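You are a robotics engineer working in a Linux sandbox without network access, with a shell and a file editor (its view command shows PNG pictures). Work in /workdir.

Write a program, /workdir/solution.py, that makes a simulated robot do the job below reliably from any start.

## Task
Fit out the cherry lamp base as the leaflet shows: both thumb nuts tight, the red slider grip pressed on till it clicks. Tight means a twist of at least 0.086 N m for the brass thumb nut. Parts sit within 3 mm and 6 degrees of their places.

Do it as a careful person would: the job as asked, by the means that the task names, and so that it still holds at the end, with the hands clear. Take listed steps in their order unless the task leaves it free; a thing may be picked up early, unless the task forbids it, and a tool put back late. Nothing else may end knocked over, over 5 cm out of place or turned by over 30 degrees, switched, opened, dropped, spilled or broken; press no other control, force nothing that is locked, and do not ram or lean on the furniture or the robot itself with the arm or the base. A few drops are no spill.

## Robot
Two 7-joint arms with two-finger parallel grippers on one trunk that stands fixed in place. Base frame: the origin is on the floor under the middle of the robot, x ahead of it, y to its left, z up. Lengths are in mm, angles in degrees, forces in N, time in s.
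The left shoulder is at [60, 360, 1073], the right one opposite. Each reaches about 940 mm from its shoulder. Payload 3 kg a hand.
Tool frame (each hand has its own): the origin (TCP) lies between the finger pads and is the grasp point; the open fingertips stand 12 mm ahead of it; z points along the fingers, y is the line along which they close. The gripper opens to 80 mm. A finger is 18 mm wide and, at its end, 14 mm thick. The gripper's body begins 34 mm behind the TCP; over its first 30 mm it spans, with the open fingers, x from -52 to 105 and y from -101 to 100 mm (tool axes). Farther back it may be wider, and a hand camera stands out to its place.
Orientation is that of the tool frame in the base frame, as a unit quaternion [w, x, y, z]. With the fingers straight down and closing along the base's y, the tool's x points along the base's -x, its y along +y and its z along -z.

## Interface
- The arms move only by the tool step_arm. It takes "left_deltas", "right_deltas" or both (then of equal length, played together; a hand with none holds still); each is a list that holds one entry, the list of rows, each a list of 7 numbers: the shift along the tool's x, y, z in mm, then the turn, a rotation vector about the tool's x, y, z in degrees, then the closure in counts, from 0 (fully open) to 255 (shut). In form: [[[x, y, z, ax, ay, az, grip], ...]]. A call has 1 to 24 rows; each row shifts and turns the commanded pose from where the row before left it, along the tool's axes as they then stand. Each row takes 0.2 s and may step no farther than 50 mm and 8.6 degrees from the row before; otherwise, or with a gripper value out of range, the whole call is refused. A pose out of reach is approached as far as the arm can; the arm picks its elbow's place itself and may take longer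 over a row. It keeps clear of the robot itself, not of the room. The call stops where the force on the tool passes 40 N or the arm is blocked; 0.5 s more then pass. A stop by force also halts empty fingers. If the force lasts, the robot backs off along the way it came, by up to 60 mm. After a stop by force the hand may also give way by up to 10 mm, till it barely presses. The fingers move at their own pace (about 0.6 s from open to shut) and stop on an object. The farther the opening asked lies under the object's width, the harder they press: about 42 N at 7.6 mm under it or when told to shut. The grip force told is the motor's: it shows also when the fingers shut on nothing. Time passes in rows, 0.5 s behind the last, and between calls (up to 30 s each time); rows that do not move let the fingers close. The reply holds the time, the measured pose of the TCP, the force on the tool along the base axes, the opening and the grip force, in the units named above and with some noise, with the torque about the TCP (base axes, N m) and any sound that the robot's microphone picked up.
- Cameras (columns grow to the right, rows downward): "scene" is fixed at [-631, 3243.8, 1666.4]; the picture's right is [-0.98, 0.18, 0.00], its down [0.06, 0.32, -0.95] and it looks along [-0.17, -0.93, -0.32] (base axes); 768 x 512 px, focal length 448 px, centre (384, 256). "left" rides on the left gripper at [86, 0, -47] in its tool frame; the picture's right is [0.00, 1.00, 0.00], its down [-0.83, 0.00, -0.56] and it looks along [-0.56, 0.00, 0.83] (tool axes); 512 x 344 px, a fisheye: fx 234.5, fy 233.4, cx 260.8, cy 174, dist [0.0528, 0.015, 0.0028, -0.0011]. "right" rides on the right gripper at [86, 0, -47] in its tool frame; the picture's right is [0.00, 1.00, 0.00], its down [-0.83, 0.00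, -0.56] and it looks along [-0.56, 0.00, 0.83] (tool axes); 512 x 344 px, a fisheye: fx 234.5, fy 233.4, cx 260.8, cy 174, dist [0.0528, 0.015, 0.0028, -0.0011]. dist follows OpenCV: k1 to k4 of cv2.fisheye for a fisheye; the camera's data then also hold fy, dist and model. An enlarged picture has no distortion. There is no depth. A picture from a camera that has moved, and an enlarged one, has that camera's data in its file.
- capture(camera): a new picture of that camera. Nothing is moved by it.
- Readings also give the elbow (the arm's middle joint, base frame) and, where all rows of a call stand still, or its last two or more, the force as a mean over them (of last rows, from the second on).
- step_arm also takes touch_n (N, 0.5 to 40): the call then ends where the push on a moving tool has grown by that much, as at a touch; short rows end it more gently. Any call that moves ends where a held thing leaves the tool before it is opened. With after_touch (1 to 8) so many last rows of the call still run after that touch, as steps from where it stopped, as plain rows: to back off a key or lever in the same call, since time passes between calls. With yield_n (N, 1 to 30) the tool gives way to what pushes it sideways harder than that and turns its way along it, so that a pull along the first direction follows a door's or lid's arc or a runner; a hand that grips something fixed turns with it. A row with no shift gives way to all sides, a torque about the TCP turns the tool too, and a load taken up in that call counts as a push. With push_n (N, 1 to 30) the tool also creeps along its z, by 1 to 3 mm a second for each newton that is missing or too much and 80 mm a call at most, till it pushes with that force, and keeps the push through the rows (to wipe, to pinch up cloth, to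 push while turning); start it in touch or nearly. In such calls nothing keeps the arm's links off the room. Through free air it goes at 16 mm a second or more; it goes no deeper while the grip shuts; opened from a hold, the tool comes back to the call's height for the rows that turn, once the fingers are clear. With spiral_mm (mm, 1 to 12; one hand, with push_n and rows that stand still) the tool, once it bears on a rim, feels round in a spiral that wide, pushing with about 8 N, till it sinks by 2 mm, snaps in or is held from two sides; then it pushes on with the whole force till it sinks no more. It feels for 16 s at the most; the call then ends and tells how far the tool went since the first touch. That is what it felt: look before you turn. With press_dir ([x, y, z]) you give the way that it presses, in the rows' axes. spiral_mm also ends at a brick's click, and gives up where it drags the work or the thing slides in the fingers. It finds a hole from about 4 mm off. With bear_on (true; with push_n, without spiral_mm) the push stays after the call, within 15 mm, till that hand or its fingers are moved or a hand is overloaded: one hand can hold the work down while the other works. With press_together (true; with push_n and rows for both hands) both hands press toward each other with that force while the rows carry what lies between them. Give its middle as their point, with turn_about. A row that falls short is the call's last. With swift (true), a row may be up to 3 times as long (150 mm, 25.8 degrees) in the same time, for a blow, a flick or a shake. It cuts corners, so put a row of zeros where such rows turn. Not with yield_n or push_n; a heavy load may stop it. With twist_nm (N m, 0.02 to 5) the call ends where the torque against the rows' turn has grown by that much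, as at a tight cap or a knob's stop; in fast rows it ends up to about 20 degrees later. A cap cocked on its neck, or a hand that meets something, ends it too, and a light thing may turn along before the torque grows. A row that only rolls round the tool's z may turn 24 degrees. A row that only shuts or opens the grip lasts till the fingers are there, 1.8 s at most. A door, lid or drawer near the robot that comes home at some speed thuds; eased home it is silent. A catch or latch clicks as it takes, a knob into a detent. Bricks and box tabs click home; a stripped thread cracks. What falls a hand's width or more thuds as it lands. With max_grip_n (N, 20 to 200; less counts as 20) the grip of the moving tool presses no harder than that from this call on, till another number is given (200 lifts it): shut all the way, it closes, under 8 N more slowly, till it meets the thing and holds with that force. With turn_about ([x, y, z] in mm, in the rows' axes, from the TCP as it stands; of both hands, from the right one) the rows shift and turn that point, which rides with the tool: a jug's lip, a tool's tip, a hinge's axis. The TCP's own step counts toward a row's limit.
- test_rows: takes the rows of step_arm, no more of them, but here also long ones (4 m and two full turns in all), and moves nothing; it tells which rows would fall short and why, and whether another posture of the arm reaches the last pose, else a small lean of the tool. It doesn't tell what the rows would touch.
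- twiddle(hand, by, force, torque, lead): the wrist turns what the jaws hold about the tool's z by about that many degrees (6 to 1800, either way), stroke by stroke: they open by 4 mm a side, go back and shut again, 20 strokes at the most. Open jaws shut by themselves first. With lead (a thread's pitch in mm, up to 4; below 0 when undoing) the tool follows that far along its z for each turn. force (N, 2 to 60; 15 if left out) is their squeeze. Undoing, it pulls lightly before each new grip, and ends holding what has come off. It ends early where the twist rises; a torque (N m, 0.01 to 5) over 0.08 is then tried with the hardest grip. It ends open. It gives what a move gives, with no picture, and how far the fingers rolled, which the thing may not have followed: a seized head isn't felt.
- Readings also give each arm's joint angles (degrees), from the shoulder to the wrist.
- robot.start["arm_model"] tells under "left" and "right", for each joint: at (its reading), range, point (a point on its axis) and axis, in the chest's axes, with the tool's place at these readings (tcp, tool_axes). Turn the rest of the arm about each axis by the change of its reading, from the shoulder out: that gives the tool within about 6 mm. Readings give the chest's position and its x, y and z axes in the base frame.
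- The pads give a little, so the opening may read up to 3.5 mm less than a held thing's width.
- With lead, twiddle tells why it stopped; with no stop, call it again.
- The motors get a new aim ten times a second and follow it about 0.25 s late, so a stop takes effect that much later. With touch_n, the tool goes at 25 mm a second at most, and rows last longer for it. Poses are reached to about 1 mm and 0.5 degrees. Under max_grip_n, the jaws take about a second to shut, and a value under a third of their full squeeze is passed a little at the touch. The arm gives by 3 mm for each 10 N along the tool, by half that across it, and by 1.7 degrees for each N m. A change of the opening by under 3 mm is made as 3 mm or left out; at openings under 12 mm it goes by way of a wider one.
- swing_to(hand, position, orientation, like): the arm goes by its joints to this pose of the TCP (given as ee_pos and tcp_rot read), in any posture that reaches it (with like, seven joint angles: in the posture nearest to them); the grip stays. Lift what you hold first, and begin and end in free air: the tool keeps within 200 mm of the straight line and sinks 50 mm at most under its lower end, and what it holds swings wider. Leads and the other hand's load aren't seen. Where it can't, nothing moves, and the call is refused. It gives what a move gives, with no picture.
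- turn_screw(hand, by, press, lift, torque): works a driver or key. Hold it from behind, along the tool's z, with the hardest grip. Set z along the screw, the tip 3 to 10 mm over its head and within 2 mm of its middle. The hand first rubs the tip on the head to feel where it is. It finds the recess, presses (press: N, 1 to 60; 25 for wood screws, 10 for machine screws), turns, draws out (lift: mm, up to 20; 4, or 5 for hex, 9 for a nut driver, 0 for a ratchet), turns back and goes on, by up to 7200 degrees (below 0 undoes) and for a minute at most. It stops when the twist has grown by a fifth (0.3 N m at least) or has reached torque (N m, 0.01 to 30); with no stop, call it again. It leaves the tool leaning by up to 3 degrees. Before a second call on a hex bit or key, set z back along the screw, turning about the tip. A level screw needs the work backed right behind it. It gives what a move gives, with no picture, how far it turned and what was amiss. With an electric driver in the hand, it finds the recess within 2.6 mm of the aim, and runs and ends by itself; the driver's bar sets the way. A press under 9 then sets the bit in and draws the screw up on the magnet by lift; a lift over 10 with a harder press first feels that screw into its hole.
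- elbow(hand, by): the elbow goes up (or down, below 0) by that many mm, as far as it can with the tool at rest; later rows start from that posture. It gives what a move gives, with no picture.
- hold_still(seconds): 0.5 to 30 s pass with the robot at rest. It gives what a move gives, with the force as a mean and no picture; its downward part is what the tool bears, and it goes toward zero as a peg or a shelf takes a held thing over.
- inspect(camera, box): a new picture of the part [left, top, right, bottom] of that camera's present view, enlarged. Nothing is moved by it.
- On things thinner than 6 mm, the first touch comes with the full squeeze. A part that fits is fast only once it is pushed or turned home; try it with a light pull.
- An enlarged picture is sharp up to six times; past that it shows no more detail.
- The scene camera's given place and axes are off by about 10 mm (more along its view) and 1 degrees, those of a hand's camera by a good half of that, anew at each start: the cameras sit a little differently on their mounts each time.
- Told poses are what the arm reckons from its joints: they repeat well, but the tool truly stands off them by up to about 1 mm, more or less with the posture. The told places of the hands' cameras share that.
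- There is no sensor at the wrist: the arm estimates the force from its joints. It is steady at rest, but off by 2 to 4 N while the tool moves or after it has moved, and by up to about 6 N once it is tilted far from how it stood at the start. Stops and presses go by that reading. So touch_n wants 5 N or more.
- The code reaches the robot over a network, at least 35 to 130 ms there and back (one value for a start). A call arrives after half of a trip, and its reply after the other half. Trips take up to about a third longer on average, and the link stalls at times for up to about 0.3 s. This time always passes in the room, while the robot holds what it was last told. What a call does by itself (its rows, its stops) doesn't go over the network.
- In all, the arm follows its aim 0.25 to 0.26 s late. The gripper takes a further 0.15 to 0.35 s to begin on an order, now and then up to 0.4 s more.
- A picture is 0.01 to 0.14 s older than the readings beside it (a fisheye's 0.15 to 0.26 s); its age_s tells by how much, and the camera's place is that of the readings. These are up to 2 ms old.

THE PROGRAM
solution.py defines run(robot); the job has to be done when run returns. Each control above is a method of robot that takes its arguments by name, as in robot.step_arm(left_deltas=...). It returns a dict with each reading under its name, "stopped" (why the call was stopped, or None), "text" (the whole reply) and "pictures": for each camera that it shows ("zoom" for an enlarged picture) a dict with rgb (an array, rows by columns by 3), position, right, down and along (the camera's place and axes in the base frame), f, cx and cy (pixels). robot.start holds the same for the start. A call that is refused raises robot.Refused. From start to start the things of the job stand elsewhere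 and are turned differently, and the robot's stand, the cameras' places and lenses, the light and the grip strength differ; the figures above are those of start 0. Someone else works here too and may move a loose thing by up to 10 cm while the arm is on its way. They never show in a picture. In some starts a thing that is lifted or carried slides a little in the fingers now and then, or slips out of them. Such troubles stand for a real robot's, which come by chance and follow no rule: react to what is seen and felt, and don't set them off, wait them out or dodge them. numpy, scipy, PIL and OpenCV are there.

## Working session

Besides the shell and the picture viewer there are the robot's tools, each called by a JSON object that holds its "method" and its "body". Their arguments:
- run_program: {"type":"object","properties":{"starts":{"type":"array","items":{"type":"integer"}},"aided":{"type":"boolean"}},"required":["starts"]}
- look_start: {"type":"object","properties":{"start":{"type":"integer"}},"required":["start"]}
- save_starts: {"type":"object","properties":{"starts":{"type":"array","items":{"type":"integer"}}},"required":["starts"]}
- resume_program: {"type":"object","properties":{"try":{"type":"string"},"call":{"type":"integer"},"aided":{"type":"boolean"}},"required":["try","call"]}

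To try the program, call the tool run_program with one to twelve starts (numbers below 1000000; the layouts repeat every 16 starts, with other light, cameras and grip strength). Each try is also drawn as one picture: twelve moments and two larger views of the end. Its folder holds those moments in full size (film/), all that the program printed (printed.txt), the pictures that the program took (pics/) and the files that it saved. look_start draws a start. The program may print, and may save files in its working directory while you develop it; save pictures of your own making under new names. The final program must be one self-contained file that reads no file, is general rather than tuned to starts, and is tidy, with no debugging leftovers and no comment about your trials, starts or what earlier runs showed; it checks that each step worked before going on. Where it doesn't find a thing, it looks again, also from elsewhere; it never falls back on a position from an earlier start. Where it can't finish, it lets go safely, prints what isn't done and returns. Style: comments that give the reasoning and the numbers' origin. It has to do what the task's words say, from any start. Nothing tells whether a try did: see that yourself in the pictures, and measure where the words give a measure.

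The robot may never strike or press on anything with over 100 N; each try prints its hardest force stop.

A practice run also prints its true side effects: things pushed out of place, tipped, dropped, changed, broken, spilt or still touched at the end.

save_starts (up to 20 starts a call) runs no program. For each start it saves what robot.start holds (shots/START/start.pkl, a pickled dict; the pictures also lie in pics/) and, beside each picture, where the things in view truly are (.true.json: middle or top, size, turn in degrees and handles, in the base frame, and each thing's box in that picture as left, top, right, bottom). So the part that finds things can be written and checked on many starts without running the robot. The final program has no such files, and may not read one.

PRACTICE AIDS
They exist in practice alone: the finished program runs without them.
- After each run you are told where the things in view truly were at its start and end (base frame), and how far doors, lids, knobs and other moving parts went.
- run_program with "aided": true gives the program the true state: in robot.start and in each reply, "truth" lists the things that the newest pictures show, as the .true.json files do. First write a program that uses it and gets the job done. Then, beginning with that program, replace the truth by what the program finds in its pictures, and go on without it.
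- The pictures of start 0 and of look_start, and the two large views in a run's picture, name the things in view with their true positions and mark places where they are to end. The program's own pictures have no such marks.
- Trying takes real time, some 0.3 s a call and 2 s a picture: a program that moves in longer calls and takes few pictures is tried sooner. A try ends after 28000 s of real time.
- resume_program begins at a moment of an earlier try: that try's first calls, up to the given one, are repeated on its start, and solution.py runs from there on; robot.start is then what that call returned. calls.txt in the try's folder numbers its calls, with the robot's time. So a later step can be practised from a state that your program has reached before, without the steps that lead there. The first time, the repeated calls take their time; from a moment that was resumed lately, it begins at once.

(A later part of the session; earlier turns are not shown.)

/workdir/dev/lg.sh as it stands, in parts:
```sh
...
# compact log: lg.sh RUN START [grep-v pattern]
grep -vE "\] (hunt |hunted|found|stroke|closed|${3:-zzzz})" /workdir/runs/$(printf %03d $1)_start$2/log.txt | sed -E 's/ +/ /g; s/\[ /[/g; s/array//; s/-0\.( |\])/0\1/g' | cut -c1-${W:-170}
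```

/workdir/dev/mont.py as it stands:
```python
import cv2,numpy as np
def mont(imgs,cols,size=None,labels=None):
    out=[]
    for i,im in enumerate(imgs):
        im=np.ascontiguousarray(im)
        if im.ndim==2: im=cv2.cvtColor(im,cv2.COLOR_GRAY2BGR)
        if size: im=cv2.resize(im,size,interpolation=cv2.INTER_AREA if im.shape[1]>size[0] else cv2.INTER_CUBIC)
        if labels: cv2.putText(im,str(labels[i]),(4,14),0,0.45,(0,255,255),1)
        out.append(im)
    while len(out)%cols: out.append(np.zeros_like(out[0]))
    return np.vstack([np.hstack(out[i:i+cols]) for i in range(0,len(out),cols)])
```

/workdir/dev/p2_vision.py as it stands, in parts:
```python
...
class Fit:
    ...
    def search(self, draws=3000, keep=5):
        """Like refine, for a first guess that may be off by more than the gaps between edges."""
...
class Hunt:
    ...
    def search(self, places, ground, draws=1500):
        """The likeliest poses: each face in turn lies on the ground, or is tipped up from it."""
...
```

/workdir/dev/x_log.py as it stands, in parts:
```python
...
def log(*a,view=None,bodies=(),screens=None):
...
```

```bash
cd /workdir/runs/040_start57; ls | head -100; sed -n '328,340p' calls.txt | cut -c1-400; cat ../../dev/mo.py; cat ../../dev/x_log.py
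```

```text
calls.txt
film
film.png
hunt1.pkl
hunt10.pkl
hunt11.pkl
hunt12.pkl
hunt13.pkl
hunt14.pkl
hunt15.pkl
hunt16.pkl
hunt17.pkl
hunt18.pkl
hunt19.pkl
hunt2.pkl
hunt20.pkl
hunt21.pkl
hunt22.pkl
hunt23.pkl
hunt24.pkl
hunt25.pkl
hunt26.pkl
hunt27.pkl
hunt28.pkl
hunt29.pkl
hunt3.pkl
hunt30.pkl
hunt31.pkl
hunt32.pkl
hunt33.pkl
hunt34.pkl
hunt35.pkl
hunt36.pkl
hunt37.pkl
hunt38.pkl
hunt39.pkl
hunt4.pkl
hunt40.pkl
hunt41.pkl
hunt42.pkl
hunt43.pkl
hunt44.pkl
hunt45.pkl
hunt46.pkl
hunt47.pkl
hunt48.pkl
hunt49.pkl
hunt5.pkl
hunt50.pkl
hunt51.pkl
hunt52.pkl
hunt53.pkl
hunt54.pkl
hunt6.pkl
hunt7.pkl
hunt8.pkl
hunt9.pkl
log.txt
o001_sight.jpg
o001_sight.pkl
o002_load.jpg
o002_load.pkl
o003_load.jpg
o003_load.pkl
o004_sight.jpg
o004_sight.pkl
o005_load.jpg
o005_load.pkl
o006_load.jpg
o006_load.pkl
o007_base.jpg
o007_base.pkl
o008_load.jpg
o008_load.pkl
o009_base.jpg
o009_base.pkl
o010_check.jpg
o010_check.pkl
o011_sight.jpg
o011_sight.pkl
o012_load.jpg
o012_load.pkl
o013_load.jpg
o013_load.pkl
o014_base.jpg
o014_base.pkl
o015_base.jpg
o015_base.pkl
o016_check.jpg
o016_check.pkl
o017_sight.jpg
o017_sight.pkl
o018_load.jpg
o018_load.pkl
o019_load.jpg
o019_load.pkl
o020_base.jpg
o020_base.pkl
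o021_base.jpg
o021_base.pkl
328 399.5 s step_arm
329 400.3 s step_arm
330 401.2 s step_arm
331 402.0 s step_arm
332 450.9 s twiddle
333 500.6 s twiddle
334 570.4 s twiddle
335 571.8 s step_arm
336 573.0 s step_arm
337 574.6 s step_arm
338 577.2 s swing_to
339 579.7 s swing_to
340 581.3 s step_arm
import sys,glob,cv2
from mont import mont
fs=[]
for a in sys.argv[1:]:
    r,s,ns=a.split(':')
    fs+=[glob.glob(f'/workdir/runs/{int(r):03d}_start{s}/o{int(n):03d}_*.jpg')[0] for n in ns.split(',')]
cols=4 if len(fs)>6 else 3
cv2.imwrite('/workdir/dev/v.png',mont([cv2.imread(f) for f in fs],cols,(380,380) if cols==4 else (480,480),[f.split('/')[-2][4:]+' '+f.split('/')[-1][:-4] for f in fs]))

# ---- development logging
import pickle
np.set_printoptions(suppress=True,linewidth=200,precision=2)
LOG={'n':0,'link':None}
def six(p): return np.r_[p[:3,3],turn_vector(p[:3,:3])].round(2)
def log(*a,view=None,bodies=(),screens=None):
    if view is not None:
        LOG['n']+=1; k=1
        im=np.ascontiguousarray((255*(view.rgb[...,::-1]/255)**0.7).astype(np.uint8))
        for b in bodies:
            p=apply(b.pose,b.edges(view.pose[:3,3])); p=p[view.sees(p[:,::2],bodies if screens is None else screens).all(1)]
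            for q in view.project(p): cv2.polylines(im,[(q[1:4]*16).astype(np.int32)],False,(0,255,0),1,cv2.LINE_AA,4)
        cv2.imwrite(f"o{LOG['n']:03d}_{a[0]}.jpg",im[::-1,::-1])
        pickle.dump(dict(data=view.data,opening=view.opening,error=view.arm.camera_error,mount=view.arm.camera_mount,poses=[b.pose for b in bodies],what=a[:2]),open(f"o{LOG['n']:03d}_{a[0]}.pkl",'wb'))
        a=a+(f"#{LOG['n']}",)
    with open('log.txt','a') as f: print(f"[{LOG['link'].last['clock']:.0f} c{LOG['link'].calls}]" if LOG['link'] else '',*a,file=f)
_call=Link.call
def _logged(self,tool,**k):
    LOG['link']=self; self.calls=getattr(self,'calls',0)+1
    r=_call(self,tool,**k)
    t=r.get('text','')
    if r.get('heard'): log('   HEARD:',r['heard'])
    if r.get('stopped') and 'twist' not in r['stopped']: log('   STOP:',tool,r['stopped'][:90])
    return r
Link.call=_logged

class _P(pickle.Pickler):
    def persistent_id(self,o):
        if LOG['link'] is not None and o is LOG['link'].robot: return ('robot',)
        if isinstance(o,type) and globals().get(o.__name__) is o and o.__module__==Link.__module__: return ('g',o.__name__)
        if type(o).__name__=='function' and o.__module__==Link.__module__: return ('f',o.__name__)
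        return None
def checkpoint(job,name=''):
    with open(f"state_c{job.link.calls}.pkl",'wb') as f: _P(f).dump(job)
    log('checkpoint',name)
def restore(robot,path):
    class U(pickle.Unpickler):
        def persistent_load(self,p):
            return robot if p[0]=='robot' else globals().get(p[1])
    job=U(open(path,'rb')).load()
    for old,new in zip(job.parts,kit()):
        keep={k:getattr(old,k) for k in ('pose','done','misses','left_at') if hasattr(old,k)}
        old.__class__=new.__class__; old.__dict__.update(new.__dict__); old.__dict__.update(keep)
    job.link.last=robot.start; LOG['link']=job.link
    return job
```

```bash
cd /workdir/dev; cat p3_arm.py; for s in 53 54 55 56 58 59 60 61 62; do echo == $s; grep -E "twiddle|pull" ../runs/040_start$s/log.txt | sed -E 's/ +/ /g; s/the twist at the wrist rose to the torque asked for/TW/' | cut -c1-100; done
```

```text
# ------------------------------------------------------------------------------ arms

class Chain:
    """An arm's joints as robot.start tells them, worked for many postures at once."""

    def __init__(self, model, chest):
        self.zero, self.range = np.array(model["at"]), np.array(model["range"], float)
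        self.points = apply(chest, model["point"])
        self.axes = np.array(model["axis"]) @ chest[:3, :3].T
        self.axes /= norm(self.axes, axis=1, keepdims=True)
        self.tool = chest @ frame(model["tcp"], Rotation.from_matrix(np.transpose(model["tool_axes"])).as_matrix())
        self.shoulder = self.points[0]

    def forward(self, joints):
        """Tool poses, and a point on each joint's axis and that axis."""
        pose = np.tile(np.eye(4), (len(joints), 1, 1))
        points, axes = [], []
        for i, (point, axis) in enumerate(zip(self.points, self.axes)):
            points.append(pose[:, :3, :3] @ point + pose[:, :3, 3])
            axes.append(pose[:, :3, :3] @ axis)
            angle = np.radians(joints[:, i] - self.zero[i])[:, None, None]
            cross = np.cross(np.eye(3), axis)
            link = np.tile(np.eye(4), (len(joints), 1, 1))
            link[:, :3, :3] += np.sin(angle) * cross + (1 - np.cos(angle)) * cross @ cross
            link[:, :3, 3] = point - link[:, :3, :3] @ point
            pose = pose @ link
        return pose @ self.tool, np.stack(points, 1), np.stack(axes, 1)

    def solve(self, goals, elbow):
        """Postures for the tool poses, the third joint swinging the elbow aside by `elbow`.

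        Also tells which poses the arm is long enough for, and which postures keep the joints' limits.
        """
        goals = np.asarray(goals)
        out = goals[:, :3, 3] - self.shoulder
        joints = np.tile([0.0, 30, elbow, 95, 0, 55, 0], (len(goals), 1))
        joints[:, 0] = np.degrees(np.arctan2(out[:, 1], out[:, 0])) * np.sign(self.axes[0, 2])
        pose, _, axes = self.forward(joints)
        sine = (np.cross(pose[:, :3, 1], goals[:, :3, 1]) * axes[:, 6]).sum(1)
        joints[:, 6] = np.degrees(np.arctan2(sine, (pose[:, :3, 1] * goals[:, :3, 1]).sum(1)))
        for _ in range(25):
            pose, points, axes = self.forward(joints)
            spin = Rotation.from_matrix(goals[:, :3, :3] @ pose[:, :3, :3].transpose(0, 2, 1)).as_rotvec()
            error = np.c_[(goals - pose)[:, :3, 3] / 300, spin]
            rate = np.concatenate([np.cross(axes, pose[:, None, :3, 3] - points) / 300, axes], 2)
            rate[:, 2] = 0
            change = np.linalg.solve(rate @ rate.transpose(0, 2, 1) + 1e-4 * np.eye(7), rate @ error[..., None])
            change = np.degrees(change[..., 0])
            joints += change / np.maximum(1, abs(change).max(1, keepdims=True) / 20)
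            joints[:, 3] = joints[:, 3].clip(32, None)      # the arm is at full stretch at 27
        middle = self.range[6].mean()
        joints[:, 6] = wrap(joints[:, 6] - middle) + middle
        within = ((joints > self.range[:, 0] + 6) & (joints < self.range[:, 1] - 6)).all(1)
        return joints, norm(error, axis=1) < 0.002, within

    def balls(self, joints):
        """Centres and radii of balls that hold the elbow, the forearm and the wrist."""
        pose, points, axes = self.forward(joints)
        centres = [points[:, 3] - 72 * axes[:, 3], points[:, 3] + 72 * axes[:, 3],
                   (points[:, 3] + points[:, 5]) / 2, points[:, 5], points[:, 5] + 72 * axes[:, 5],
                   pose[:, :3, 3] - 230 * pose[:, :3, 2]]
        return np.stack(centres, 1), np.array([58, 58, 80, 66, 58, 60])


def box_points(low, high, step):
    """Points on the faces of a box."""
    axes = [np.linspace(a, b, int(abs(b - a) / step) + 2) for a, b in zip(low, high)]
    grid = np.stack(np.meshgrid(*axes, indexing="ij"), -1)
    inner = np.zeros(grid.shape[:3], bool)
    inner[1:-1, 1:-1, 1:-1] = True
    return grid[~inner]


# The hand in its tool frame: the data sheet's outline, split up as the other hand's camera shows it.
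HAND = np.concatenate([box_points(*box) for box in (
    ((-20, -101, -50), (20, 101, -34), 7),          # body, lower part
    ((-26, -101, -100), (26, 101, -50), 10),        # body, upper part
    ((-52, -17, -80), (-26, 17, -43), 7),           # box on its side
    ((26, -7, -100), (80, 7, -72), 10),             # camera's bracket
    ((-40, -92, -152), (40, 102, -100), 16),        # the wrist's button grip and cable
    ((-42, -42, -230), (42, 42, -152), 20))]
    + [apply(frame((90.5, 0, -67), turn((0, -34, 0))), box_points((-14, -16, -13), (14, 16, 13), 6))])     # camera


def finger_points(opening):
    half = opening / 2
    slant = box_points((-10, 0, -22), (10, 14.2, -7), 5)
    slant[:, 1] += half - 0.8 * (slant[:, 2] + 7)
    one = np.r_[box_points((-9, half, -7), (9, half + 14.2, 12), 4), slant,
                box_points((-11, half + 7, -34), (11, half + 27, -22), 6)]
    return np.r_[one, one * (1, -1, 1)]


class Arm:
    """One arm: its moves, its fingers and its camera."""

    def __init__(self, link, name):
        self.link, self.name = link, name
        start = link.last
        chest = frame(start["chest position"], np.transpose(start["chest axes"]))
        self.chain = Chain(start["arm_model"][name], chest)
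        self.aim = self.pose        # the commanded pose, from which rows count
        self.closure = 0
        self.gripped = 0.0          # the opening at which the fingers took hold
        self.part, self.held, self.load = None, None, np.zeros((0, 3))
        self.camera_error = np.eye(4)
        self.camera_mount, self.mount_count = np.eye(4), 0
        self.first_view = self.finger_view = self.view(start["pictures"][name])

    def reading(self, what):
        return self.link.last[f"{self.name}_{what}"]

    @property
    def pose(self):
        w, x, y, z = self.reading("tcp_rot")
        return frame(self.reading("ee_pos"), Rotation.from_quat([x, y, z, w]).as_matrix())

    @property
    def joints(self):
        return np.array(self.reading("joint angles"), float)

    @property
    def opening(self):
        return float(self.reading("grip_width"))

    @property
    def holding(self):
        return self.held is not None and self.opening > self.gripped - 3

    def hold(self, part, pose):
        """Notes the pose and the points, in the tool frame, of what the hand holds, or that it has let go."""
        if self.part is not None:
            self.part.left_at = (self.pose @ self.held)[:3, 3]
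        self.part, self.held = part, pose
        self.load = np.zeros((0, 3)) if part is None else Body(part.shape, pose).outline(0)[::4]

    def view(self, picture):
        """Wraps a picture. The told mount is averaged, as the told turn has only three digits."""
        view = View(picture, self, self.opening)
        off = inv(self.pose @ self.camera_mount) @ view.told
        self.mount_count += 1
        self.camera_mount = self.camera_mount @ nudge(np.r_[off[:3, 3], turn_vector(off[:3, :3])] / self.mount_count)
        return view

    def capture(self):
        self.link.settle()
        return self.view(self.link.call("capture", camera=self.name)["pictures"][self.name])

    def zoom(self, box, focal=np.inf):
        """An enlarged picture, shrunk again if its focal length is over `focal`."""
        self.link.settle()
        picture = dict(self.link.call("inspect", camera=self.name, box=[int(v) for v in box])["pictures"]["zoom"])
        share = min(1.0, focal / picture["f"])
        picture["rgb"] = cv2.resize(picture["rgb"], None, fx=share, fy=share, interpolation=cv2.INTER_AREA)
        picture.update({key: picture[key] * share for key in ("f", "fy", "cx", "cy") if key in picture})
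        return self.view(picture)

    def zoom_on(self, points, least=84, most=260):
        """An enlarged picture that holds the points; under 84 pixels there is no more detail.

        At more than 4.5 pixels a mm, the parts' rounded edges would no longer look sharp.
        """
        seen = apply(inv(self.pose @ self.camera_mount @ self.camera_error), points)
        pixels = self.first_view.pixels(seen)
        size = np.clip(np.ptp(pixels, axis=0).max() + 16, least, most)
        middle = np.clip((pixels.min(0) + pixels.max(0)) / 2, size / 2,
                         np.array(self.first_view.rgb.shape[1::-1]) - size / 2)
        return self.zoom([*(middle - size / 2), *(middle + size / 2)], 4.5 * norm(seen.mean(0)))

    def rows(self, rows, **options):
        """Plays rows of six numbers; returns why they were stopped, or None."""
        rows = [[*map(float, row), self.closure] for row in rows]
        reply = self.link.call("step_arm", **{f"{self.name}_deltas": [rows]}, **options)
        for row in rows:
            self.aim = self.aim @ nudge(row[:6])
        if reply["stopped"]:
            self.aim = self.pose
        return reply["stopped"]

    def line(self, goal, stride=25.0, **options):
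        """Moves straight to a pose in rows of `stride` mm; returns why it stopped short, or None."""
        way = inv(self.aim) @ goal
        spin = turn_vector(way[:3, :3])
        count = int(max(norm(way[:3, 3]) / stride, norm(spin) / 6)) + 1
        rows = [[*(turn(spin * i / count).T @ way[:3, 3] / count), *(spin / count)] for i in range(count)]
        for first in range(0, count, 24):
            stopped = self.rows(rows[first:first + 24], **options)
            if stopped:
                return stopped
        return None

    def open_to(self, width, **options):
        self.closure = int(np.clip(round(255 * (1 - width / 80)), 0, 255))
        self.rows([np.zeros(6)], **options)

    def swing(self, goal, joints, halvings=3):
        """Goes by the joints, in two halves where the way is long or refused as a whole."""
        if abs(joints - self.joints).max() < 120 or not halvings:
            x, y, z, w = Rotation.from_matrix(goal[:3, :3]).as_quat()
            try:
                reply = self.link.call("swing_to", hand=self.name, position=goal[:3, 3].tolist(),
                                       orientation=[float(v) for v in (w, x, y, z)], like=joints.tolist())
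                self.aim = self.pose if reply["stopped"] else goal
                return reply["stopped"]
            except Refusal:
                if not halvings:
                    raise
        middle = (self.joints + joints) / 2
        return (self.swing(self.chain.forward(middle[None])[0][0], middle, halvings - 1)
                or self.swing(goal, joints, halvings - 1))

    def twiddle(self, by, squeeze):
        """Screws on what is between the fingers; returns how far they rolled and why they stopped."""
        reply = self.link.call("twiddle", hand=self.name, by=float(by), force=squeeze, lead=PITCH, torque=TIGHTEN)
        self.aim, self.closure = self.pose, int(255 * (1 - self.opening / 80))
        return reply["fingers rolled"], reply["stopped"]


class Link:
    """The robot, with its newest readings at hand."""

    def __init__(self, robot):
        self.robot, self.last = robot, robot.start
        self.moved = self.clicked = False

    def call(self, tool, **arguments):
        try:
            reply = getattr(self.robot, tool)(**arguments)
        except self.robot.Refused as refusal:
            raise Refusal(f"{tool} was refused: {refusal}") from refusal
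        if "clock" in reply:
            self.last = reply
        self.clicked |= any(sound in str(reply.get("heard")) for sound in ("snap", "click"))
        self.moved = tool in ("step_arm", "swing_to", "twiddle")
        return reply

    def settle(self):
        """A move's last millimetres come late, and a picture is up to 0.26 s older than its pose."""
        if self.moved:
            self.call("hold_still", seconds=0.6)

== 53
[277 c237] pull 0.0 [-0.3, 0.4, -6.1]
[345 c244] twiddle 720.0 None [-0.8 0.3 18.2] 1260
[396 c245] twiddle 720.0 None [-0.8 -0.1 15.9] 540
[435 c246] twiddle 420.0 None [-1.4 0.1 15.9] 120
[450 c247] twiddle 83.0 TW [-1. -0.3 15.7] 37
[470 c248] twiddle 2.0 TW [-1. -0.2 16. ] 35
[513 c282] pull 0.0 [3.6, 1.1, -3.9]
[580 c289] twiddle 720.0 None [-0.4 0.3 17.6] 1260
[630 c290] twiddle 720.0 None [-1. 0.8 17.1] 540
[668 c291] twiddle 420.0 None [-1.7 -0.1 15.5] 120
[682 c292] twiddle 64.0 TW [-1.2 -0.4 15.4] 56
[694 c293] twiddle 0.0 TW [-1.2 -0.4 15.3] 56
== 54
[375 c343] pull 0.0 [2.6, 1.0, -5.9]
[441 c350] twiddle 720.0 None [-0.7 0.3 19.5] 1260
[490 c351] twiddle 720.0 None [-0.7 0.2 17.7] 540
[527 c352] twiddle 420.0 None [-0.7 0.3 17.2] 120
[541 c353] twiddle 64.0 TW [-0.8 -0.2 17. ] 56
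[553 c354] twiddle 2.0 TW [-0.6 -0.6 16.9] 54
[595 c388] pull 0.1 [4.4, 0.9, -6.5]
[661 c395] twiddle 720.0 None [ 0.1 0.8 19. ] 1260
[710 c396] twiddle 720.0 None [ 0.3 0.2 18.6] 540
[746 c397] twiddle 420.0 None [ 0.3 0.1 17.3] 120
[761 c398] twiddle 64.0 TW [ 0.5 -0.6 17.2] 56
[772 c399] twiddle 2.0 TW [ 0.4 -0.5 17.2] 54
== 55
[372 c316] pull 0.1 [3.4, -1.1, -4.5]
[438 c323] twiddle 720.0 None [ 0.1 -0.2 19. ] 1260
[487 c324] twiddle 720.0 None [ 0. -0.6 17.9] 540
[524 c325] twiddle 420.0 None [-0.3 -0.3 17.6] 120
[538 c326] twiddle 64.0 TW [-0.3 -0.6 17.5] 56
[550 c327] twiddle 2.0 TW [-0.3 -0.6 17.5] 54
[594 c362] pull 0.0 [1.7, 0.5, -5.5]
[661 c369] twiddle 720.0 None [-0.3 -0.5 18.7] 1260
[710 c370] twiddle 720.0 None [-0.2 -0.1 17.8] 540
[747 c371] twiddle 420.0 None [-0.7 -0.5 17.7] 120
[761 c372] twiddle 83.0 TW [-0.6 -0. 17.6] 37
[773 c373] twiddle 2.0 TW [-0.3 -0.5 17.7] 35
== 56
[550 c456] pull 3.3 [0.6, -0.8, 1.4]
[566 c465] pull 3.6 [-0.3, 0.7, 1.6]
[582 c474] pull 3.5 [2.0, -0.9, 1.5]
[597 c483] pull 3.5 [-0.2, 0.9, 1.5]
[613 c492] pull 3.8 [0.6, -0.9, 1.9]
[628 c500] pull 4.7 [0.7, 0.0, 1.8]
[643 c509] pull 0.0 [-0.2, 1.6, -6.8]
[709 c516] twiddle 720.0 None [-1.6 -1.5 18.4] 1260
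[758 c517] twiddle 720.0 None [-1.7 -1.1 17.9] 540
[794 c518] twiddle 420.0 None [-1.9 -1.2 17.6] 120
[809 c519] twiddle 64.0 TW [-2. -1.3 17.5] 56
[821 c520] twiddle 2.0 TW [-2.2 -1.1 17.5] 54
[864 c554] pull 0.1 [4.1, -0.7, -4.0]
[930 c561] twiddle 720.0 None [-0.7 -0.1 19.4] 1260
[979 c562] twiddle 720.0 None [-0.5 -0.2 18.2] 540
[1016 c563] twiddle 420.0 None [-1.2 -0.6 17.8] 120
[1031 c564] twiddle 83.0 TW [-0.4 0.1 18. ] 37
[1042 c565] twiddle 2.0 TW [-0.5 0.2 18.1] 35
== 58
[344 c270] pull 0.0 [4.9, 1.1, -3.9]
[410 c277] twiddle 720.0 None [-0.2 -0.3 20.4] 1260
[460 c278] twiddle 720.0 None [-0.3 -0.3 19.6] 540
[497 c279] twiddle 420.0 None [-0.8 -0.4 19. ] 120
[511 c280] twiddle 64.0 TW [-0.3 -0.6 18.8] 56
[523 c281] twiddle 2.0 TW [-0.4 -0.5 18.7] 54
[570 c316] pull 0.0 [1.5, 1.1, -3.6]
[637 c323] twiddle 720.0 None [-0.6 0.5 19.6] 1260
[686 c324] twiddle 720.0 None [-0.9 0.3 19.8] 540
[723 c325] twiddle 420.0 None [-0.9 0.8 20. ] 120
[738 c326] twiddle 87.0 TW [-1.5 0.5 19.8] 33
[750 c327] twiddle 0.0 TW [-1.5 0.6 19.7] 33
== 59
[474 c344] pull 0.0 [3.6, -0.7, -6.3]
[540 c351] twiddle 720.0 None [-0.8 -0.6 19.9] 1260
[589 c352] twiddle 720.0 None [-0.8 -0.7 17.9] 540
[626 c353] twiddle 420.0 None [-0.5 -0.5 17.2] 120
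[640 c354] twiddle 64.0 TW [-1.2 -0.1 17.2] 56
[652 c355] twiddle 1.0 TW [-1.2 -0.6 17.2] 55
[900 c493] pull 0.0 [4.2, -1.0, -4.5]
[967 c500] twiddle 720.0 None [-0.5 0.2 18.4] 1260
[1016 c501] twiddle 720.0 None [-0.6 -0.1 17.4] 540
[1053 c502] twiddle 420.0 None [-0.2 -0.6 17.1] 120
[1068 c503] twiddle 83.0 TW [-0.4 -0.6 17.3] 37
[1079 c504] twiddle 1.0 TW [-0.4 -0.6 17.3] 36
== 60
[513 c356] pull 0.1 [1.7, 0.5, -6.0]
[580 c363] twiddle 720.0 None [-0.8 -0.3 19.4] 1260
[630 c364] twiddle 720.0 None [-0.7 0.5 17.9] 540
[667 c365] twiddle 420.0 None [-0.5 0.3 17.7] 120
[682 c366] twiddle 63.0 TW [-0.6 0.2 17.5] 57
[693 c367] twiddle 2.0 TW [-0.3 -0.1 17.6] 55
[781 c432] pull 0.0 [1.9, 1.3, -6.6]
[847 c439] twiddle 720.0 None [-0.4 -0.3 18.8] 1260
[896 c440] twiddle 720.0 None [-0.2 -0. 18.3] 540
[932 c441] twiddle 420.0 None [-0.2 -0.3 17.1] 120
[947 c442] twiddle 64.0 TW [-0.4 -0.2 17. ] 56
[959 c443] twiddle 2.0 TW [-0.6 0.1 17. ] 54
== 61
[355 c325] pull 3.4 [-1.4, -1.1, -0.9]
[407 c371] pull 0.0 [3.5, -0.4, -4.0]
[468 c378] twiddle 720.0 None [-0.4 -0.6 17.9] 1260
[517 c379] twiddle 720.0 None [-1.1 -1.3 16.3] 540
[546 c380] twiddle 420.0 None [-0.7 -1.1 15.4] 120
[568 c381] twiddle 58.0 TW [-1. -1.3 15.3] 62
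[580 c382] twiddle 1.0 TW [-1. -1.3 15.2] 61
[623 c416] pull 0.0 [3.4, -0.3, -5.7]
[683 c423] twiddle 720.0 None [-1.5 -2.2 18.5] 1260
[733 c424] twiddle 720.0 None [-2.1 -3.3 17.5] 540
[762 c425] twiddle 420.0 None [-1.9 -2.5 17. ] 120
[786 c426] twiddle 182.0 TW [-2.3 -3.5 17.1] -62
[800 c427] twiddle 23.0 TW [-2.7 -3.3 17.1] -85
== 62
[371 c307] pull 0.0 [2.4, 0.1, -4.9]
[438 c314] twiddle 720.0 None [-0.7 -0.6 18.5] 1260
[487 c315] twiddle 720.0 None [-1.1 0.3 18.2] 540
[524 c316] twiddle 420.0 None [-1.3 -0.1 17.2] 120
[539 c317] twiddle 63.0 TW [-1.2 -0.8 17. ] 57
[551 c318] twiddle 1.0 TW [-1.1 -0.9 16.9] 56
[680 c419] pull 0.0 [3.4, 0.1, -7.0]
[746 c426] twiddle 720.0 None [-0.5 -0.9 19.4] 1260
[795 c427] twiddle 720.0 None [-0.8 -0.8 18.3] 540
[832 c428] twiddle 420.0 None [-1.4 -0.4 18. ] 120
[846 c429] twiddle 64.0 TW [-0.6 -1.1 17.5] 56
[858 c430] twiddle 0.0 TW [-0.6 -1.1 17.5] 56
```

```bash
cd /workdir/dev; cat p1_shapes.py; ls ../runs/040_start57/film
```

```text
"""Fit out the cherry lamp base in the leaflet's order.

Liner into the pocket, dimmer module on the studs, insert over the module, switch plate,
two thumb nuts, slider grip, dome on the post.

Everything is found by laying wire models of the parts over the hand cameras' pictures:
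sharp edges survive the arms' deep shadows and the colour casts, which brightness does not.
Lengths are in mm, angles in degrees, poses are 4 x 4 matrices in the base frame.
"""
from collections import namedtuple
from itertools import product

import cv2
import numpy as np
from scipy import ndimage
from scipy.spatial import cKDTree
from scipy.spatial.transform import Rotation

inv = np.linalg.inv
norm = np.linalg.norm


class Trouble(Exception):
    """A step did not work; the text says what was seen or felt."""


class Refusal(Trouble):
    """The robot refused a call; nothing has moved."""


# ------------------------------------------------------------------------------ poses

def turn(vector):
    return cv2.Rodrigues(np.radians(np.asarray(vector, float)))[0]


def turn_vector(matrix):
    return Rotation.from_matrix(matrix).as_rotvec(degrees=True)


def frame(place=(0, 0, 0), axes=np.eye(3)):
    pose = np.eye(4)
    pose[:3, :3], pose[:3, 3] = axes, place
    return pose


def flat(x, y, z, yaw=0.0):
    return frame((x, y, z), turn((0, 0, yaw)))


def nudge(six):
    """The pose given by a shift and a rotation vector."""
    return frame(six[:3], turn(six[3:]))


def apply(pose, points):
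    return np.asarray(points, float) @ pose[:3, :3].T + pose[:3, 3]


def raised(pose, by):
    return frame((0, 0, by)) @ pose


def upright(poses):
    """Frames with the same origins and y axes, turned about y till z is as near vertical as can be."""
    across = poses[..., :3, 1]
    level = np.cross(across, (0, 0, 1)) + 1e-9
    level /= norm(level, axis=-1, keepdims=True)
    result = np.array(poses)
    result[..., :3, 0], result[..., :3, 2] = level, np.cross(level, across)
    return result


def backed(hands, by):
    """Hands drawn upward, square to the line of their pads, so that the fingers graze nothing between them."""
    result = np.array(hands)
    result[..., :3, 3] += by * upright(hands)[..., :3, 2]
    return result


def yaw_of(pose):
    return np.degrees(np.arctan2(pose[1, 0] - pose[0, 1], pose[0, 0] + pose[1, 1]))


def tilt_of(pose):
    return np.degrees(np.arccos(np.clip(pose[..., 2, 2], -1, 1)))


def wrap(angle, period=360.0):
    return (angle + period / 2) % period - period / 2


def hand_down(place, yaw=0.0, lean=0.0):
    """Fingers down, the camera looking toward `yaw`, the fingers swung that way by `lean`."""
    return frame(place, turn((0, 0, yaw)) @ turn((0, -lean, 0)) @ np.diag([-1.0, 1, -1]))


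# ------------------------------------------------------------------------------ wire models

class Shape:
    """Short pieces of edge, five points each, and the solids that can hide them."""

    ALONG = np.linspace(0.15, 0.85, 5)

    def __init__(self):
        self.pieces, self.boxes, self.cylinders = [], [], []
        self.slopes = []        # points of upper faces that the solids only roughly follow

    def line(self, start, end, step=6.0):
        start, end = np.array(start, float), np.array(end, float)
        count = max(1, round(norm(end - start) / step))
        share = (np.arange(count)[:, None] + self.ALONG) / count
        self.pieces += list(start + share[..., None] * (end - start))

    def outline(self, hx, hy, z, step=6.0):
        corners = [(-hx, -hy, z), (hx, -hy, z), (hx, hy, z), (-hx, hy, z)]
        for i in range(4):
            self.line(corners[i - 1], corners[i], step)

    def uprights(self, hx, hy, low, high, step=6.0):
        for x in (-hx, hx):
            for y in (-hy, hy):
                self.line((x, y, low), (x, y, high), step)

    def ring(self, radius, z, count, x=0.0, y=0.0):
        angle = (np.arange(count)[:, None] + self.ALONG) / count * 2 * np.pi
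        self.pieces += list(np.stack(
            [x + radius * np.cos(angle), y + radius * np.sin(angle), z + 0 * angle], -1))

    def solid(self, low, high):
        self.boxes.append(np.sort([low, high], axis=0).astype(float))

    def block(self, hx, hy, low, high, step=6.0):
        self.outline(hx, hy, low, step)
        self.outline(hx, hy, high, step)
        self.uprights(hx, hy, low, high, step)
        self.solid((-hx, -hy, low), (hx, hy, high))

    def walls(self, hx, hy, inner_x, inner_y, low, high):
        for side in (-1, 1):
            self.solid((side * inner_x, -hy, low), (side * hx, hy, high))
            self.solid((-hx, side * inner_y, low), (hx, side * hy, high))

    def cylinder(self, radius, low, high, side_pieces, x=0.0, y=0.0):
        self.cylinders.append((x, y, radius, low, high, side_pieces))

    def add(self, other, place):
        self.pieces += [piece + place for piece in other.pieces]
        self.boxes += [box + place for box in other.boxes]
        for x, y, radius, low, high, count in other.cylinders:
            self.cylinder(radius, low + place[2], high + place[2], count, x + place[0], y + place[1])

    def edges(self, eye):
        """All pieces, with the cylinders' flanks as they appear from `eye`."""
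        pieces = list(self.pieces)
        for x, y, radius, low, high, count in self.cylinders:
            toward = np.arctan2(eye[1] - y, eye[0] - x)
            aside = np.arccos(min(radius / np.hypot(eye[0] - x, eye[1] - y), 1))
            z = low + (high - low) * (np.arange(count)[:, None] + self.ALONG) / max(count, 1)
            for angle in (toward - aside, toward + aside):
                pieces += list(np.stack([x + radius * np.cos(angle) + 0 * z,
                                         y + radius * np.sin(angle) + 0 * z, z], -1))
        return np.reshape(pieces, (-1, len(self.ALONG), 3))

    def hides(self, points, eye, grow=-0.35):
        """Which points a solid screens from `eye`; shrunk a little, it spares its own edges."""
        ray = eye - points
        ray = np.where(abs(ray) < 1e-6, 1e-6, ray)
        hidden = np.zeros(points.shape[:-1], bool)
        for low, high in self.boxes:
            a, b = (low - grow - points) / ray, (high + grow - points) / ray
            hidden |= np.minimum(a, b).max(-1).clip(0) < np.maximum(a, b).min(-1).clip(None, 1)
        for x, y, radius, low, high, _ in self.cylinders:
            off = points[..., :2] - (x, y)
            square, mixed = (ray[..., :2] ** 2).sum(-1), (off * ray[..., :2]).sum(-1)
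            root = np.sqrt((mixed ** 2 - square * ((off ** 2).sum(-1) - (radius + grow) ** 2)).clip(0))
            a, b = (low - grow - points[..., 2]) / ray[..., 2], (high + grow - points[..., 2]) / ray[..., 2]
            enter = np.maximum((-mixed - root) / square, np.minimum(a, b)).clip(0)
            hidden |= enter < np.minimum((root - mixed) / square, np.maximum(a, b)).clip(None, 1)
        return hidden

    def tops(self, step=5.0):
        """Points on the upper faces of the solids, for keeping the hand clear of them."""
        points = list(self.slopes)
        for low, high in self.boxes:
            xs, ys = (np.linspace(low[i], high[i], int((high[i] - low[i]) / step) + 2) for i in (0, 1))
            points += [(x, y, high[2]) for x in xs for y in ys]
        for x, y, radius, _, high, _ in self.cylinders:
            points += [(x + r * np.cos(a), y + r * np.sin(a), high)
                       for r in (radius / 2, radius) for a in np.arange(0, 2 * np.pi, min(step / r, 1))]
        return np.array(points)


# The sizes below are those of the kit, measured by triangulation to about 0.2 mm.
# A part's origin is the middle of its underside.
BENCH_Z = 740.3
MAT_HALF = (190.0, 292.5)
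BENCH_FRONT, BENCH_END = -210.0, -337.5     # from the mat's middle; a wall abuts that end
BASE_HEIGHT = 45.3
STUD_X, STUD_TOP = 46.1, 12.0
POST_Y, POST_TOP = 76.1, 44.4
PLATE_STEPS = ((63.9, 39.6, 1.9), (60.6, 36.5, 3.8), (57.2, 33.3, 5.7), (53.9, 30.1, 7.5))
PLATE_REST = 11.8                           # the plate waits on a block of this height


def bench_shape():
    """The grey mat and the bench's corner; x points away from the bench's front."""
    shape = Shape()
    shape.outline(*MAT_HALF, 0, 25)
    shape.line((BENCH_FRONT, BENCH_END, 0), (BENCH_FRONT, 400, 0), 25)
    shape.line((BENCH_FRONT, BENCH_END, 0), (250, BENCH_END, 0), 25)
    return shape


def base_shape():
    """Origin in the middle of the pocket's mouth, x along the studs, y toward the post."""
    shape = Shape()
    pocket_x, pocket_y, front, back = 34.25, 22.2, -53.8, 106.1
    profile = ((85, 0), (100, -6), (120, -19), (139.7, -37))
    shape.outline(pocket_x, pocket_y, -29.5)
    shape.uprights(pocket_x, pocket_y, -29.5, 0)
    shape.solid((-pocket_x, -pocket_y, -BASE_HEIGHT), (pocket_x, pocket_y, -30))
    for side in (-1, 1):
        shape.line((-pocket_x, side * pocket_y, 0), (pocket_x, side * pocket_y, 0))
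        shape.line((side * 56.4, -12, 0), (side * 56.4, 12, 0))
        for other in (-1, 1):
            shape.line((side * pocket_x, other * 12, 0), (side * pocket_x, other * pocket_y, 0))
            shape.line((side * pocket_x, other * 12, 0), (side * 56.4, other * 12, 0))
        shape.cylinder(2.05, -1.5, STUD_TOP, 3, side * STUD_X)
        shape.ring(1.75, STUD_TOP, 6, side * STUD_X)
        shape.line((side * 139.7, front, -37), (side * 139.7, back, -37), 16)
        shape.solid((side * pocket_x, front, -BASE_HEIGHT), (side * 92, back, -1.5))
        for x, z in profile[1:]:
            shape.solid((side * 85, front, -BASE_HEIGHT), (side * x, back, z))
        for x in np.arange(85, 140, 1.4):
            z = np.interp(x, *np.transpose(profile))
            shape.slopes += [(side * x, y, z) for y in np.arange(front, back, 1.4)]
    for y, pocket_side in ((front, -pocket_y), (back, pocket_y)):
        shape.line((-82, y, 0), (82, y, 0), 10)
        shape.line((-139, y, -BASE_HEIGHT), (139, y, -BASE_HEIGHT), 20)
        shape.solid((-85, y, -BASE_HEIGHT), (85, pocket_side, 0))
    shape.cylinder(4.9, 0, POST_TOP, 6, 0, POST_Y)
    shape.ring(4.4, POST_TOP, 10, 0, POST_Y)
    shape.ring(4.9, 0, 10, 0, POST_Y)
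    return shape


def liner_shape():
    shape = Shape()
    for hx, hy, z in ((33.5, 21.3, 0), (33.5, 21.3, 26.5), (30.5, 18.6, 26.5)):
        shape.outline(hx, hy, z)
    shape.uprights(33.4, 21.2, 0, 26.5)
    shape.walls(33.5, 21.3, 30.5, 18.6, 0, 26.5)
    shape.solid((-33.5, -21.3, 0), (33.5, 21.3, 2))
    return shape


def module_shape():
    shape = Shape()
    shape.block(28.1, 16.1, 0, 19.5)            # housing
    shape.block(28.0, 12.06, 21.8, 30.8)        # head
    shape.block(1.9, 4.0, 30.8, 39.4, 4)        # slider stem
    shape.outline(14.1, 1.3, 30.8)              # its track
    shape.outline(55.0, 10.8, 21.8)             # yoke
    shape.solid((-55, -10.8, 20.3), (55, 10.8, 21.8))
    for side in (-1, 1):
        shape.ring(2.87, 21.8, 8, side * STUD_X)
    return shape


def stem_shape():
    """What shows of the slider's stem through the insert, in the lamp base's frame."""
    shape = Shape()
    shape.outline(1.9, 4.0, 17.6, 2)
    shape.uprights(1.9, 4.0, 11, 17.6, 2)
    shape.solid((-1.9, -4.0, 9), (1.9, 4.0, 17.6))
    return shape


def insert_shape():
    shape = Shape()
    for hx, hy, z in ((33.4, 17.2, 0), (33.4, 17.2, 9.9), (29.3, 13.3, 0)):     # it is hollow underneath
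        shape.outline(hx, hy, z)
    shape.uprights(33.4, 17.2, 0, 9.9)
    for z in (8.8, 9.9):
        shape.outline(14.0, 4.8, z, 4)
    shape.walls(33.4, 17.2, 29.3, 13.3, 0, 9.9)
    shape.solid((-33.4, -17.2, 8.8), (33.4, 17.2, 9.9))
    return shape


def plate_shape():
    shape = Shape()
    for hx, hy, z in PLATE_STEPS:
        shape.outline(hx, hy, z, 8)
        shape.walls(hx, hy, 34.2, 18.05, 0, z)
    shape.outline(34.2, 18.05, 7.5, 4)
    shape.outline(34.2, 18.05, 0)
    for side, z in product((-1, 1), (0, 7.5)):
        shape.ring(2.84, z, 10, side * STUD_X)
    return shape


def nut_shape():
    shape = Shape()
    shape.cylinder(7.9, 0, 10.7, 3)
    for radius, z, count in ((7.8, 0, 14), (2.33, 0, 10), (7.25, 10.7, 14), (2.33, 10.7, 10)):
        shape.ring(radius, z, count)
    return shape


def grip_shape():
    shape = Shape()
    shape.block(5.67, 13.07, 0.28, 12.42, 4)        # its rounded edges show 0.28 mm inside its faces
    shape.outline(2.6, 4.7, 0, 2)       # the socket for the stem
    return shape


def dome_shape():
    shape = Shape()
    shape.cylinder(23.6, 0, 22.5, 4)
    for radius, z in ((19, 29), (13, 33.5), (8.1, 37)):
        shape.cylinder(radius, 22.5, z, 0)
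    for radius, z, count in ((23.6, 0, 24), (23.95, 22.5, 24), (8.1, 34.7, 10), (8.1, 37, 14), (5.76, 37, 14)):
        shape.ring(radius, z, count)
    return shape


def finger_shape(opening):
    """Both fingers in the tool frame, with the edges that face the hand's camera."""
    shape = Shape()
    for side in (-1, 1):
        def at(x, outward, z):
            return x, side * (opening / 2 + outward), z
        shape.line(at(9, 9.4, -6), at(9, 9.4, 8), 3)            # black pad against grey finger
        shape.line(at(9, 14.2, -6), at(9, 14.2, 8), 3)          # finger's back
        shape.line(at(9, 2, 8.75), at(9, 13, 8.75), 3)          # tip
        shape.line(at(-9, 1, -5.95), at(-9, 8, -5.95), 2.5)     # pad's far upper edge
        shape.line(at(-9, 0.33, -5.5), at(-9, 0.33, -0.5), 2.5)
        shape.solid(at(-9, 0, -6), at(9, 14.2, 9.5))
        shape.solid(at(-10, 7, -16), at(10, 21, -6))
        shape.solid(at(-11, 12, -36), at(11, 27, -16))
    return shape


class Body:
    """A wire model at a pose."""

    def __init__(self, shape, pose=None):
        self.shape, self.pose = shape, pose

    def hides(self, points, eye, grow=-0.35):
        back = inv(self.pose)
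        return self.shape.hides(apply(back, points), apply(back, eye), grow)

    def edges(self, eye):
        return self.shape.edges(apply(inv(self.pose), eye))

    def tops(self, step=1.4):
        return apply(self.pose, self.shape.tops(step))

    def outline(self, margin):
        """Points of its edges, moved outward by `margin`."""
        points = apply(self.pose, np.array(self.shape.pieces)[:, 2])
        return np.concatenate([points + step for step in margin * np.r_[np.eye(3)[:2], -np.eye(3)[:2]]])


class Pivoted:
    """A body whose pose is that of another frame, in which the wire model stands at `inner`."""

    def __init__(self, shape, pose, inner):
        self.shape, self.pose, self.inner = shape, pose, inner

    def hides(self, points, eye, grow=-0.35):
        return Body(self.shape, self.pose @ self.inner).hides(points, eye, grow)

    def edges(self, eye):
        return apply(self.inner, Body(self.shape, self.pose @ self.inner).edges(eye))

00_0s.png
01_83s.png
02_148s.png
03_284s.png
04_696s.png
05_1146s.png
06_1417s.png
07_1950s.png
08_2691s.png
09_3527s.png
10_3917s.png
11_4516s.png
```

View /workdir/runs/040_start57/film.png

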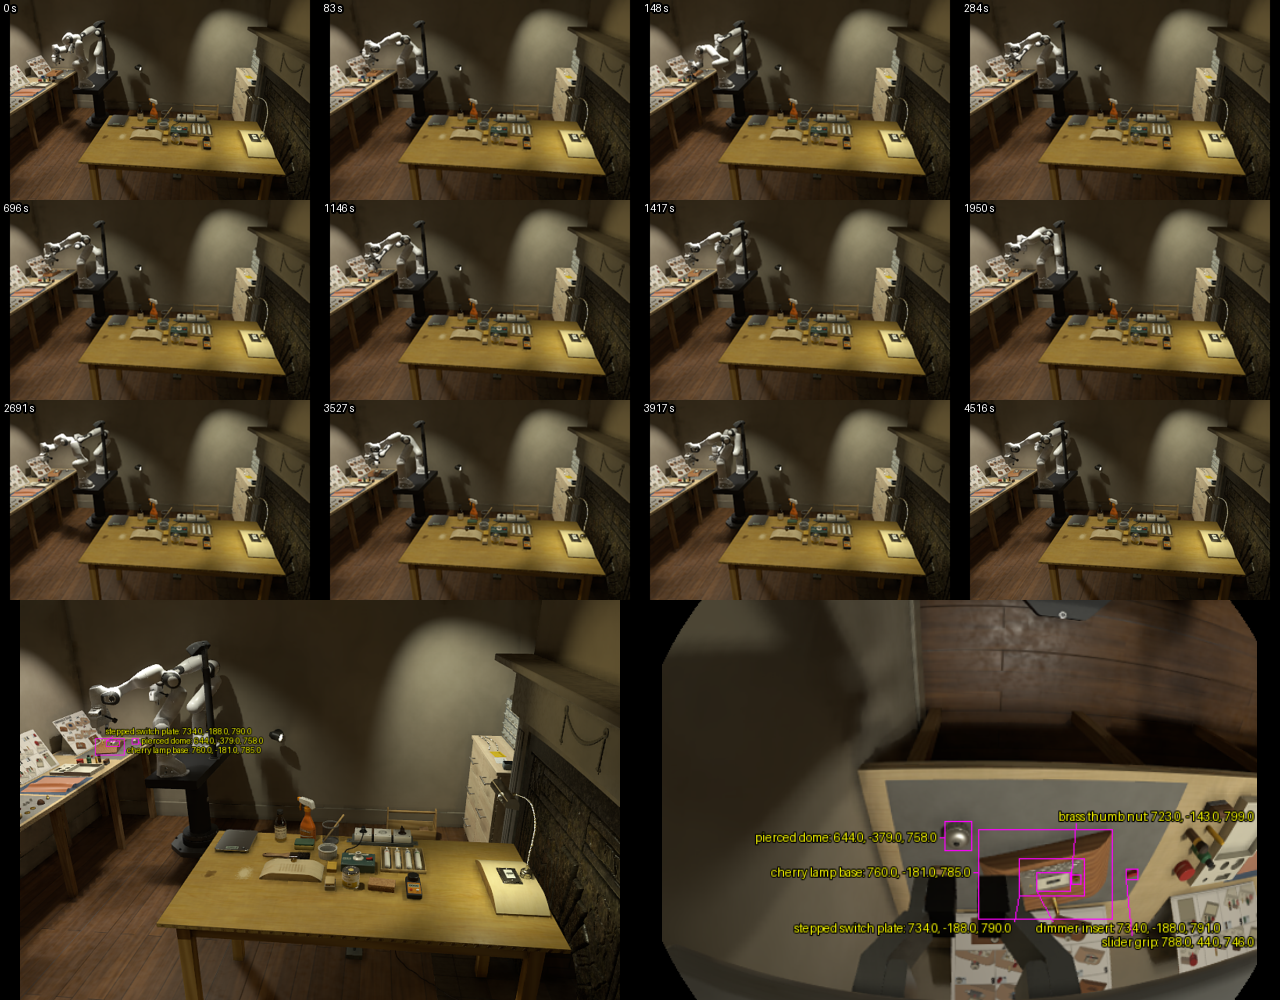

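```bash
cd /workdir/runs; python - <<'E'
import glob,re
import numpy as np
rows=[]
for f in sorted(glob.glob('03[5-9]_*/log.txt')+glob.glob('040_*/log.txt')):
    L=open(f).read().splitlines(); tw=[]
    for l in L:
        m=re.match(r'\[(\d+) c\d+\] twiddle ([\d.]+) .*\[(.*)\]',l)
        if m: tw.append((int(m[1]),float(m[2]),np.array(m[3].split(),float)))
        elif tw and re.match(r'\[\d+ c\d+\] base',l):
            b=np.array(re.search(r'base [\d.]+ \[(.*?)\]',l)[1].split(),float)
            rows.append((min(t[2][2] for t in tw),f[:11],tw[-1][2][:2],b[[0,1,5]],[int(t[1]) for t in tw],np.diff([t[0] for t in tw]))); tw=[]
for r in sorted(rows,key=lambda r:r[0]): print(*r)
E
```

```text
14.5 039_start47 [0.6 0.5] [ 0.33 -0.22 -0.01] [720, 720, 33, 387, 62] [51 21 33 24]
14.6 038_start47 [ 1.3 -3. ] [-0.35 -1.37 -0.05] [720, 720, 420, 64, 1] [49 40 23 11]
14.9 039_start43 [-1.8  0.2] [ 0.79 -1.09 -0.55] [720, 720, 420, 83, 2] [49 39 15 11]
15.0 036_start0/ [-0.9 -1.1] [ 0.31 -0.83  0.29] [720, 720, 420, 63, 2] [50 41 14 12]
15.0 038_start43 [-0.8 -0.5] [ 0.06 -0.6   0.31] [720, 720, 420, 64, 2] [49 38 15 12]
15.0 040_start57 [-1.2 -0.6] [-0.31  0.36 -0.12] [720, 720, 370] [50 69]
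15.1 039_start47 [ 0.2 -0.4] [-0.22 -0.06  0.33] [720, 720, 420, 64, 1] [50 39 14 12]
15.2 039_start48 [-0.7  0.1] [-0.51 -1.35  0.64] [720, 720, 420, 87, 1] [48 37 15 12]
15.2 040_start61 [-1.  -1.3] [0.57 0.94 0.39] [720, 720, 420, 58, 1] [49 29 22 12]
15.3 038_start41 [-0.6 -0.4] [ 0.1  -0.4   0.24] [720, 720, 420, 86, 32] [51 37 15 14]
15.3 040_start53 [-1.2 -0.4] [ 0.82 -0.1  -0.39] [720, 720, 420, 64, 0] [50 38 14 12]
15.4 039_start43 [-2.  1.] [-0.1  -2.08  0.82] [720, 720, 420, 43, 1] [50 39 24 11]
15.7 038_start46 [-1.5  0.3] [-0.02 -0.92  0.4 ] [720, 720, 420, 83, 0] [49 37 14 12]
15.7 040_start53 [-1.  -0.2] [-0.4  -0.2   0.13] [720, 720, 420, 83, 2] [51 39 15 20]
15.8 038_start41 [-0.8 -0.2] [ 0.44 -0.37 -0.12] [720, 720, 420, 63, 2] [50 37 14 12]
15.9 037_start1/ [-1.2 -1.1] [-0.08 -0.52  0.07] [720, 720, 420, 94, 1] [50 38 16 11]
16.0 037_start1/ [-0.9 -0.1] [-0.   -1.04 -0.25] [720, 720, 420, 83, 2] [50 38 14 12]
16.0 038_start37 [-1.2  0.2] [ 0.   -1.   -0.27] [720, 720, 420, 64, 2] [50 37 15 11]
16.2 039_start48 [-0.8  0.1] [ 0.37  0.05 -0.26] [720, 720, 420, 83, 2] [48 37 14 12]
16.2 040_start57 [-0.8 -0.7] [-0.11  0.44  0.16] [227, 61, 1, 1] [30 12 12]
16.7 039_start34 [-1.   0.8] [-0.2  -0.19 -0.27] [720, 720, 420, 82, 2] [49 37 15 12]
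16.8 036_start0/ [-1.8 -0.3] [ 0.4  -1.41 -0.47] [720, 720, 420, 82, 2] [50 37 15 11]
16.8 038_start46 [ 1.1 -0.7] [ 0.07 -0.01  0.17] [720, 720, 420, 64, 2] [48 36 14 12]
16.9 039_start52 [ 0.2 -0.4] [ 0.3  -0.74  0.05] [720, 720, 420, 64, 2] [50 37 14 12]
16.9 040_start54 [-0.6 -0.6] [-0.75 -0.18  0.32] [720, 720, 420, 64, 2] [49 37 14 12]
16.9 040_start62 [-1.1 -0.9] [-0.78 -0.13  0.61] [720, 720, 420, 63, 1] [49 37 15 12]
17.0 040_start60 [-0.6  0.1] [ 0.52  0.46 -0.17] [720, 720, 420, 64, 2] [49 36 15 12]
17.0 040_start61 [-2.7 -3.3] [ 1.01  1.9  -0.7 ] [720, 720, 420, 182, 23] [50 29 24 14]
17.1 038_start37 [-1.1  0.4] [-0.18 -0.82  0.27] [720, 720, 420, 195, 0] [50 38 26 11]
17.1 038_start39 [ 0.6 -0.5] [ 0.25 -0.04 -0.49] [720, 720, 420, 170, 64] [48 37 34 15]
17.1 039_start34 [ 8.3 -3.5] [ 4.63  7.3  -0.3 ] [720, 720, 420, 87, 2] [49 28 24 12]
17.1 039_start44 [-0.3 -0.6] [ 0.15 -0.11  0.4 ] [720, 720, 420, 63, 2] [50 36 15 12]
17.1 040_start59 [-0.4 -0.6] [-0.06  0.36 -0.05] [720, 720, 420, 83, 1] [49 37 15 11]
17.2 039_start52 [-0.1 -1.3] [ 0.51 -0.8  -0.26] [720, 720, 420, 64, 2] [49 37 15 11]
17.2 040_start54 [ 0.4 -0.5] [-0.39 -0.31  0.04] [720, 720, 420, 64, 2] [49 36 15 11]
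17.2 040_start59 [-1.2 -0.6] [0.09 0.47 0.31] [720, 720, 420, 64, 1] [49 37 14 12]
17.5 040_start55 [-0.3 -0.6] [-0.53 -0.38  0.41] [720, 720, 420, 64, 2] [49 37 14 12]
17.5 040_start56 [-2.2 -1.1] [0.06 0.87 0.77] [720, 720, 420, 64, 2] [49 36 15 12]
17.5 040_start60 [-0.3 -0.1] [-0.15 -0.05  0.38] [720, 720, 420, 63, 2] [50 37 15 11]
17.5 040_start62 [-0.6 -1.1] [-0.65 -0.1  -0.26] [720, 720, 420, 64, 0] [49 37 14 12]
17.6 039_start49 [-1.6  0.1] [-0.22 -1.48  0.34] [720, 720, 420, 86, 1] [50 38 15 12]
17.6 039_start49 [-1.6  0.1] [ 0.03 -1.14 -0.49] [720, 720, 420, 85, 2] [50 38 15 12]
17.6 040_start55 [-0.3 -0.5] [ 0.4  -0.01 -0.22] [720, 720, 420, 83, 2] [49 37 14 12]
17.7 039_start51 [-0.9  0.6] [ 0.05 -0.35 -0.29] [720, 720, 420, 64, 0] [52 38 14 12]
17.8 038_start39 [-1.1 -0.5] [ 0.61 -0.47 -0.3 ] [720, 720, 420, 103, 1] [49 36 16 11]
17.8 040_start56 [-0.5  0.2] [ 0.47  0.15 -0.2 ] [720, 720, 420, 83, 2] [49 37 15 11]
18.3 039_start51 [-0.1 -0.1] [ 0.38 -0.52 -0.31] [720, 720, 420, 64, 2] [50 38 14 12]
18.4 038_start45 [-0.2 -0.8] [ 0.75 -0.51 -0.12] [720, 720, 420, 78, 2] [50 29 23 12]
18.7 040_start58 [-0.4 -0.5] [0.11 0.21 0.28] [720, 720, 420, 64, 2] [50 37 14 12]
19.0 039_start44 [-0.5 -0.4] [ 0.3  -0.18 -0.04] [720, 720, 420, 86, 2] [49 36 15 12]
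19.6 040_start58 [-1.5  0.6] [ 0.46  1.   -0.31] [720, 720, 420, 87, 0] [49 37 15 12]
20.1 038_start45 [-0.4 -1.8] [-0.33 -1.18  0.36] [720, 720, 420, 64, 2] [50 28 23 12]
```

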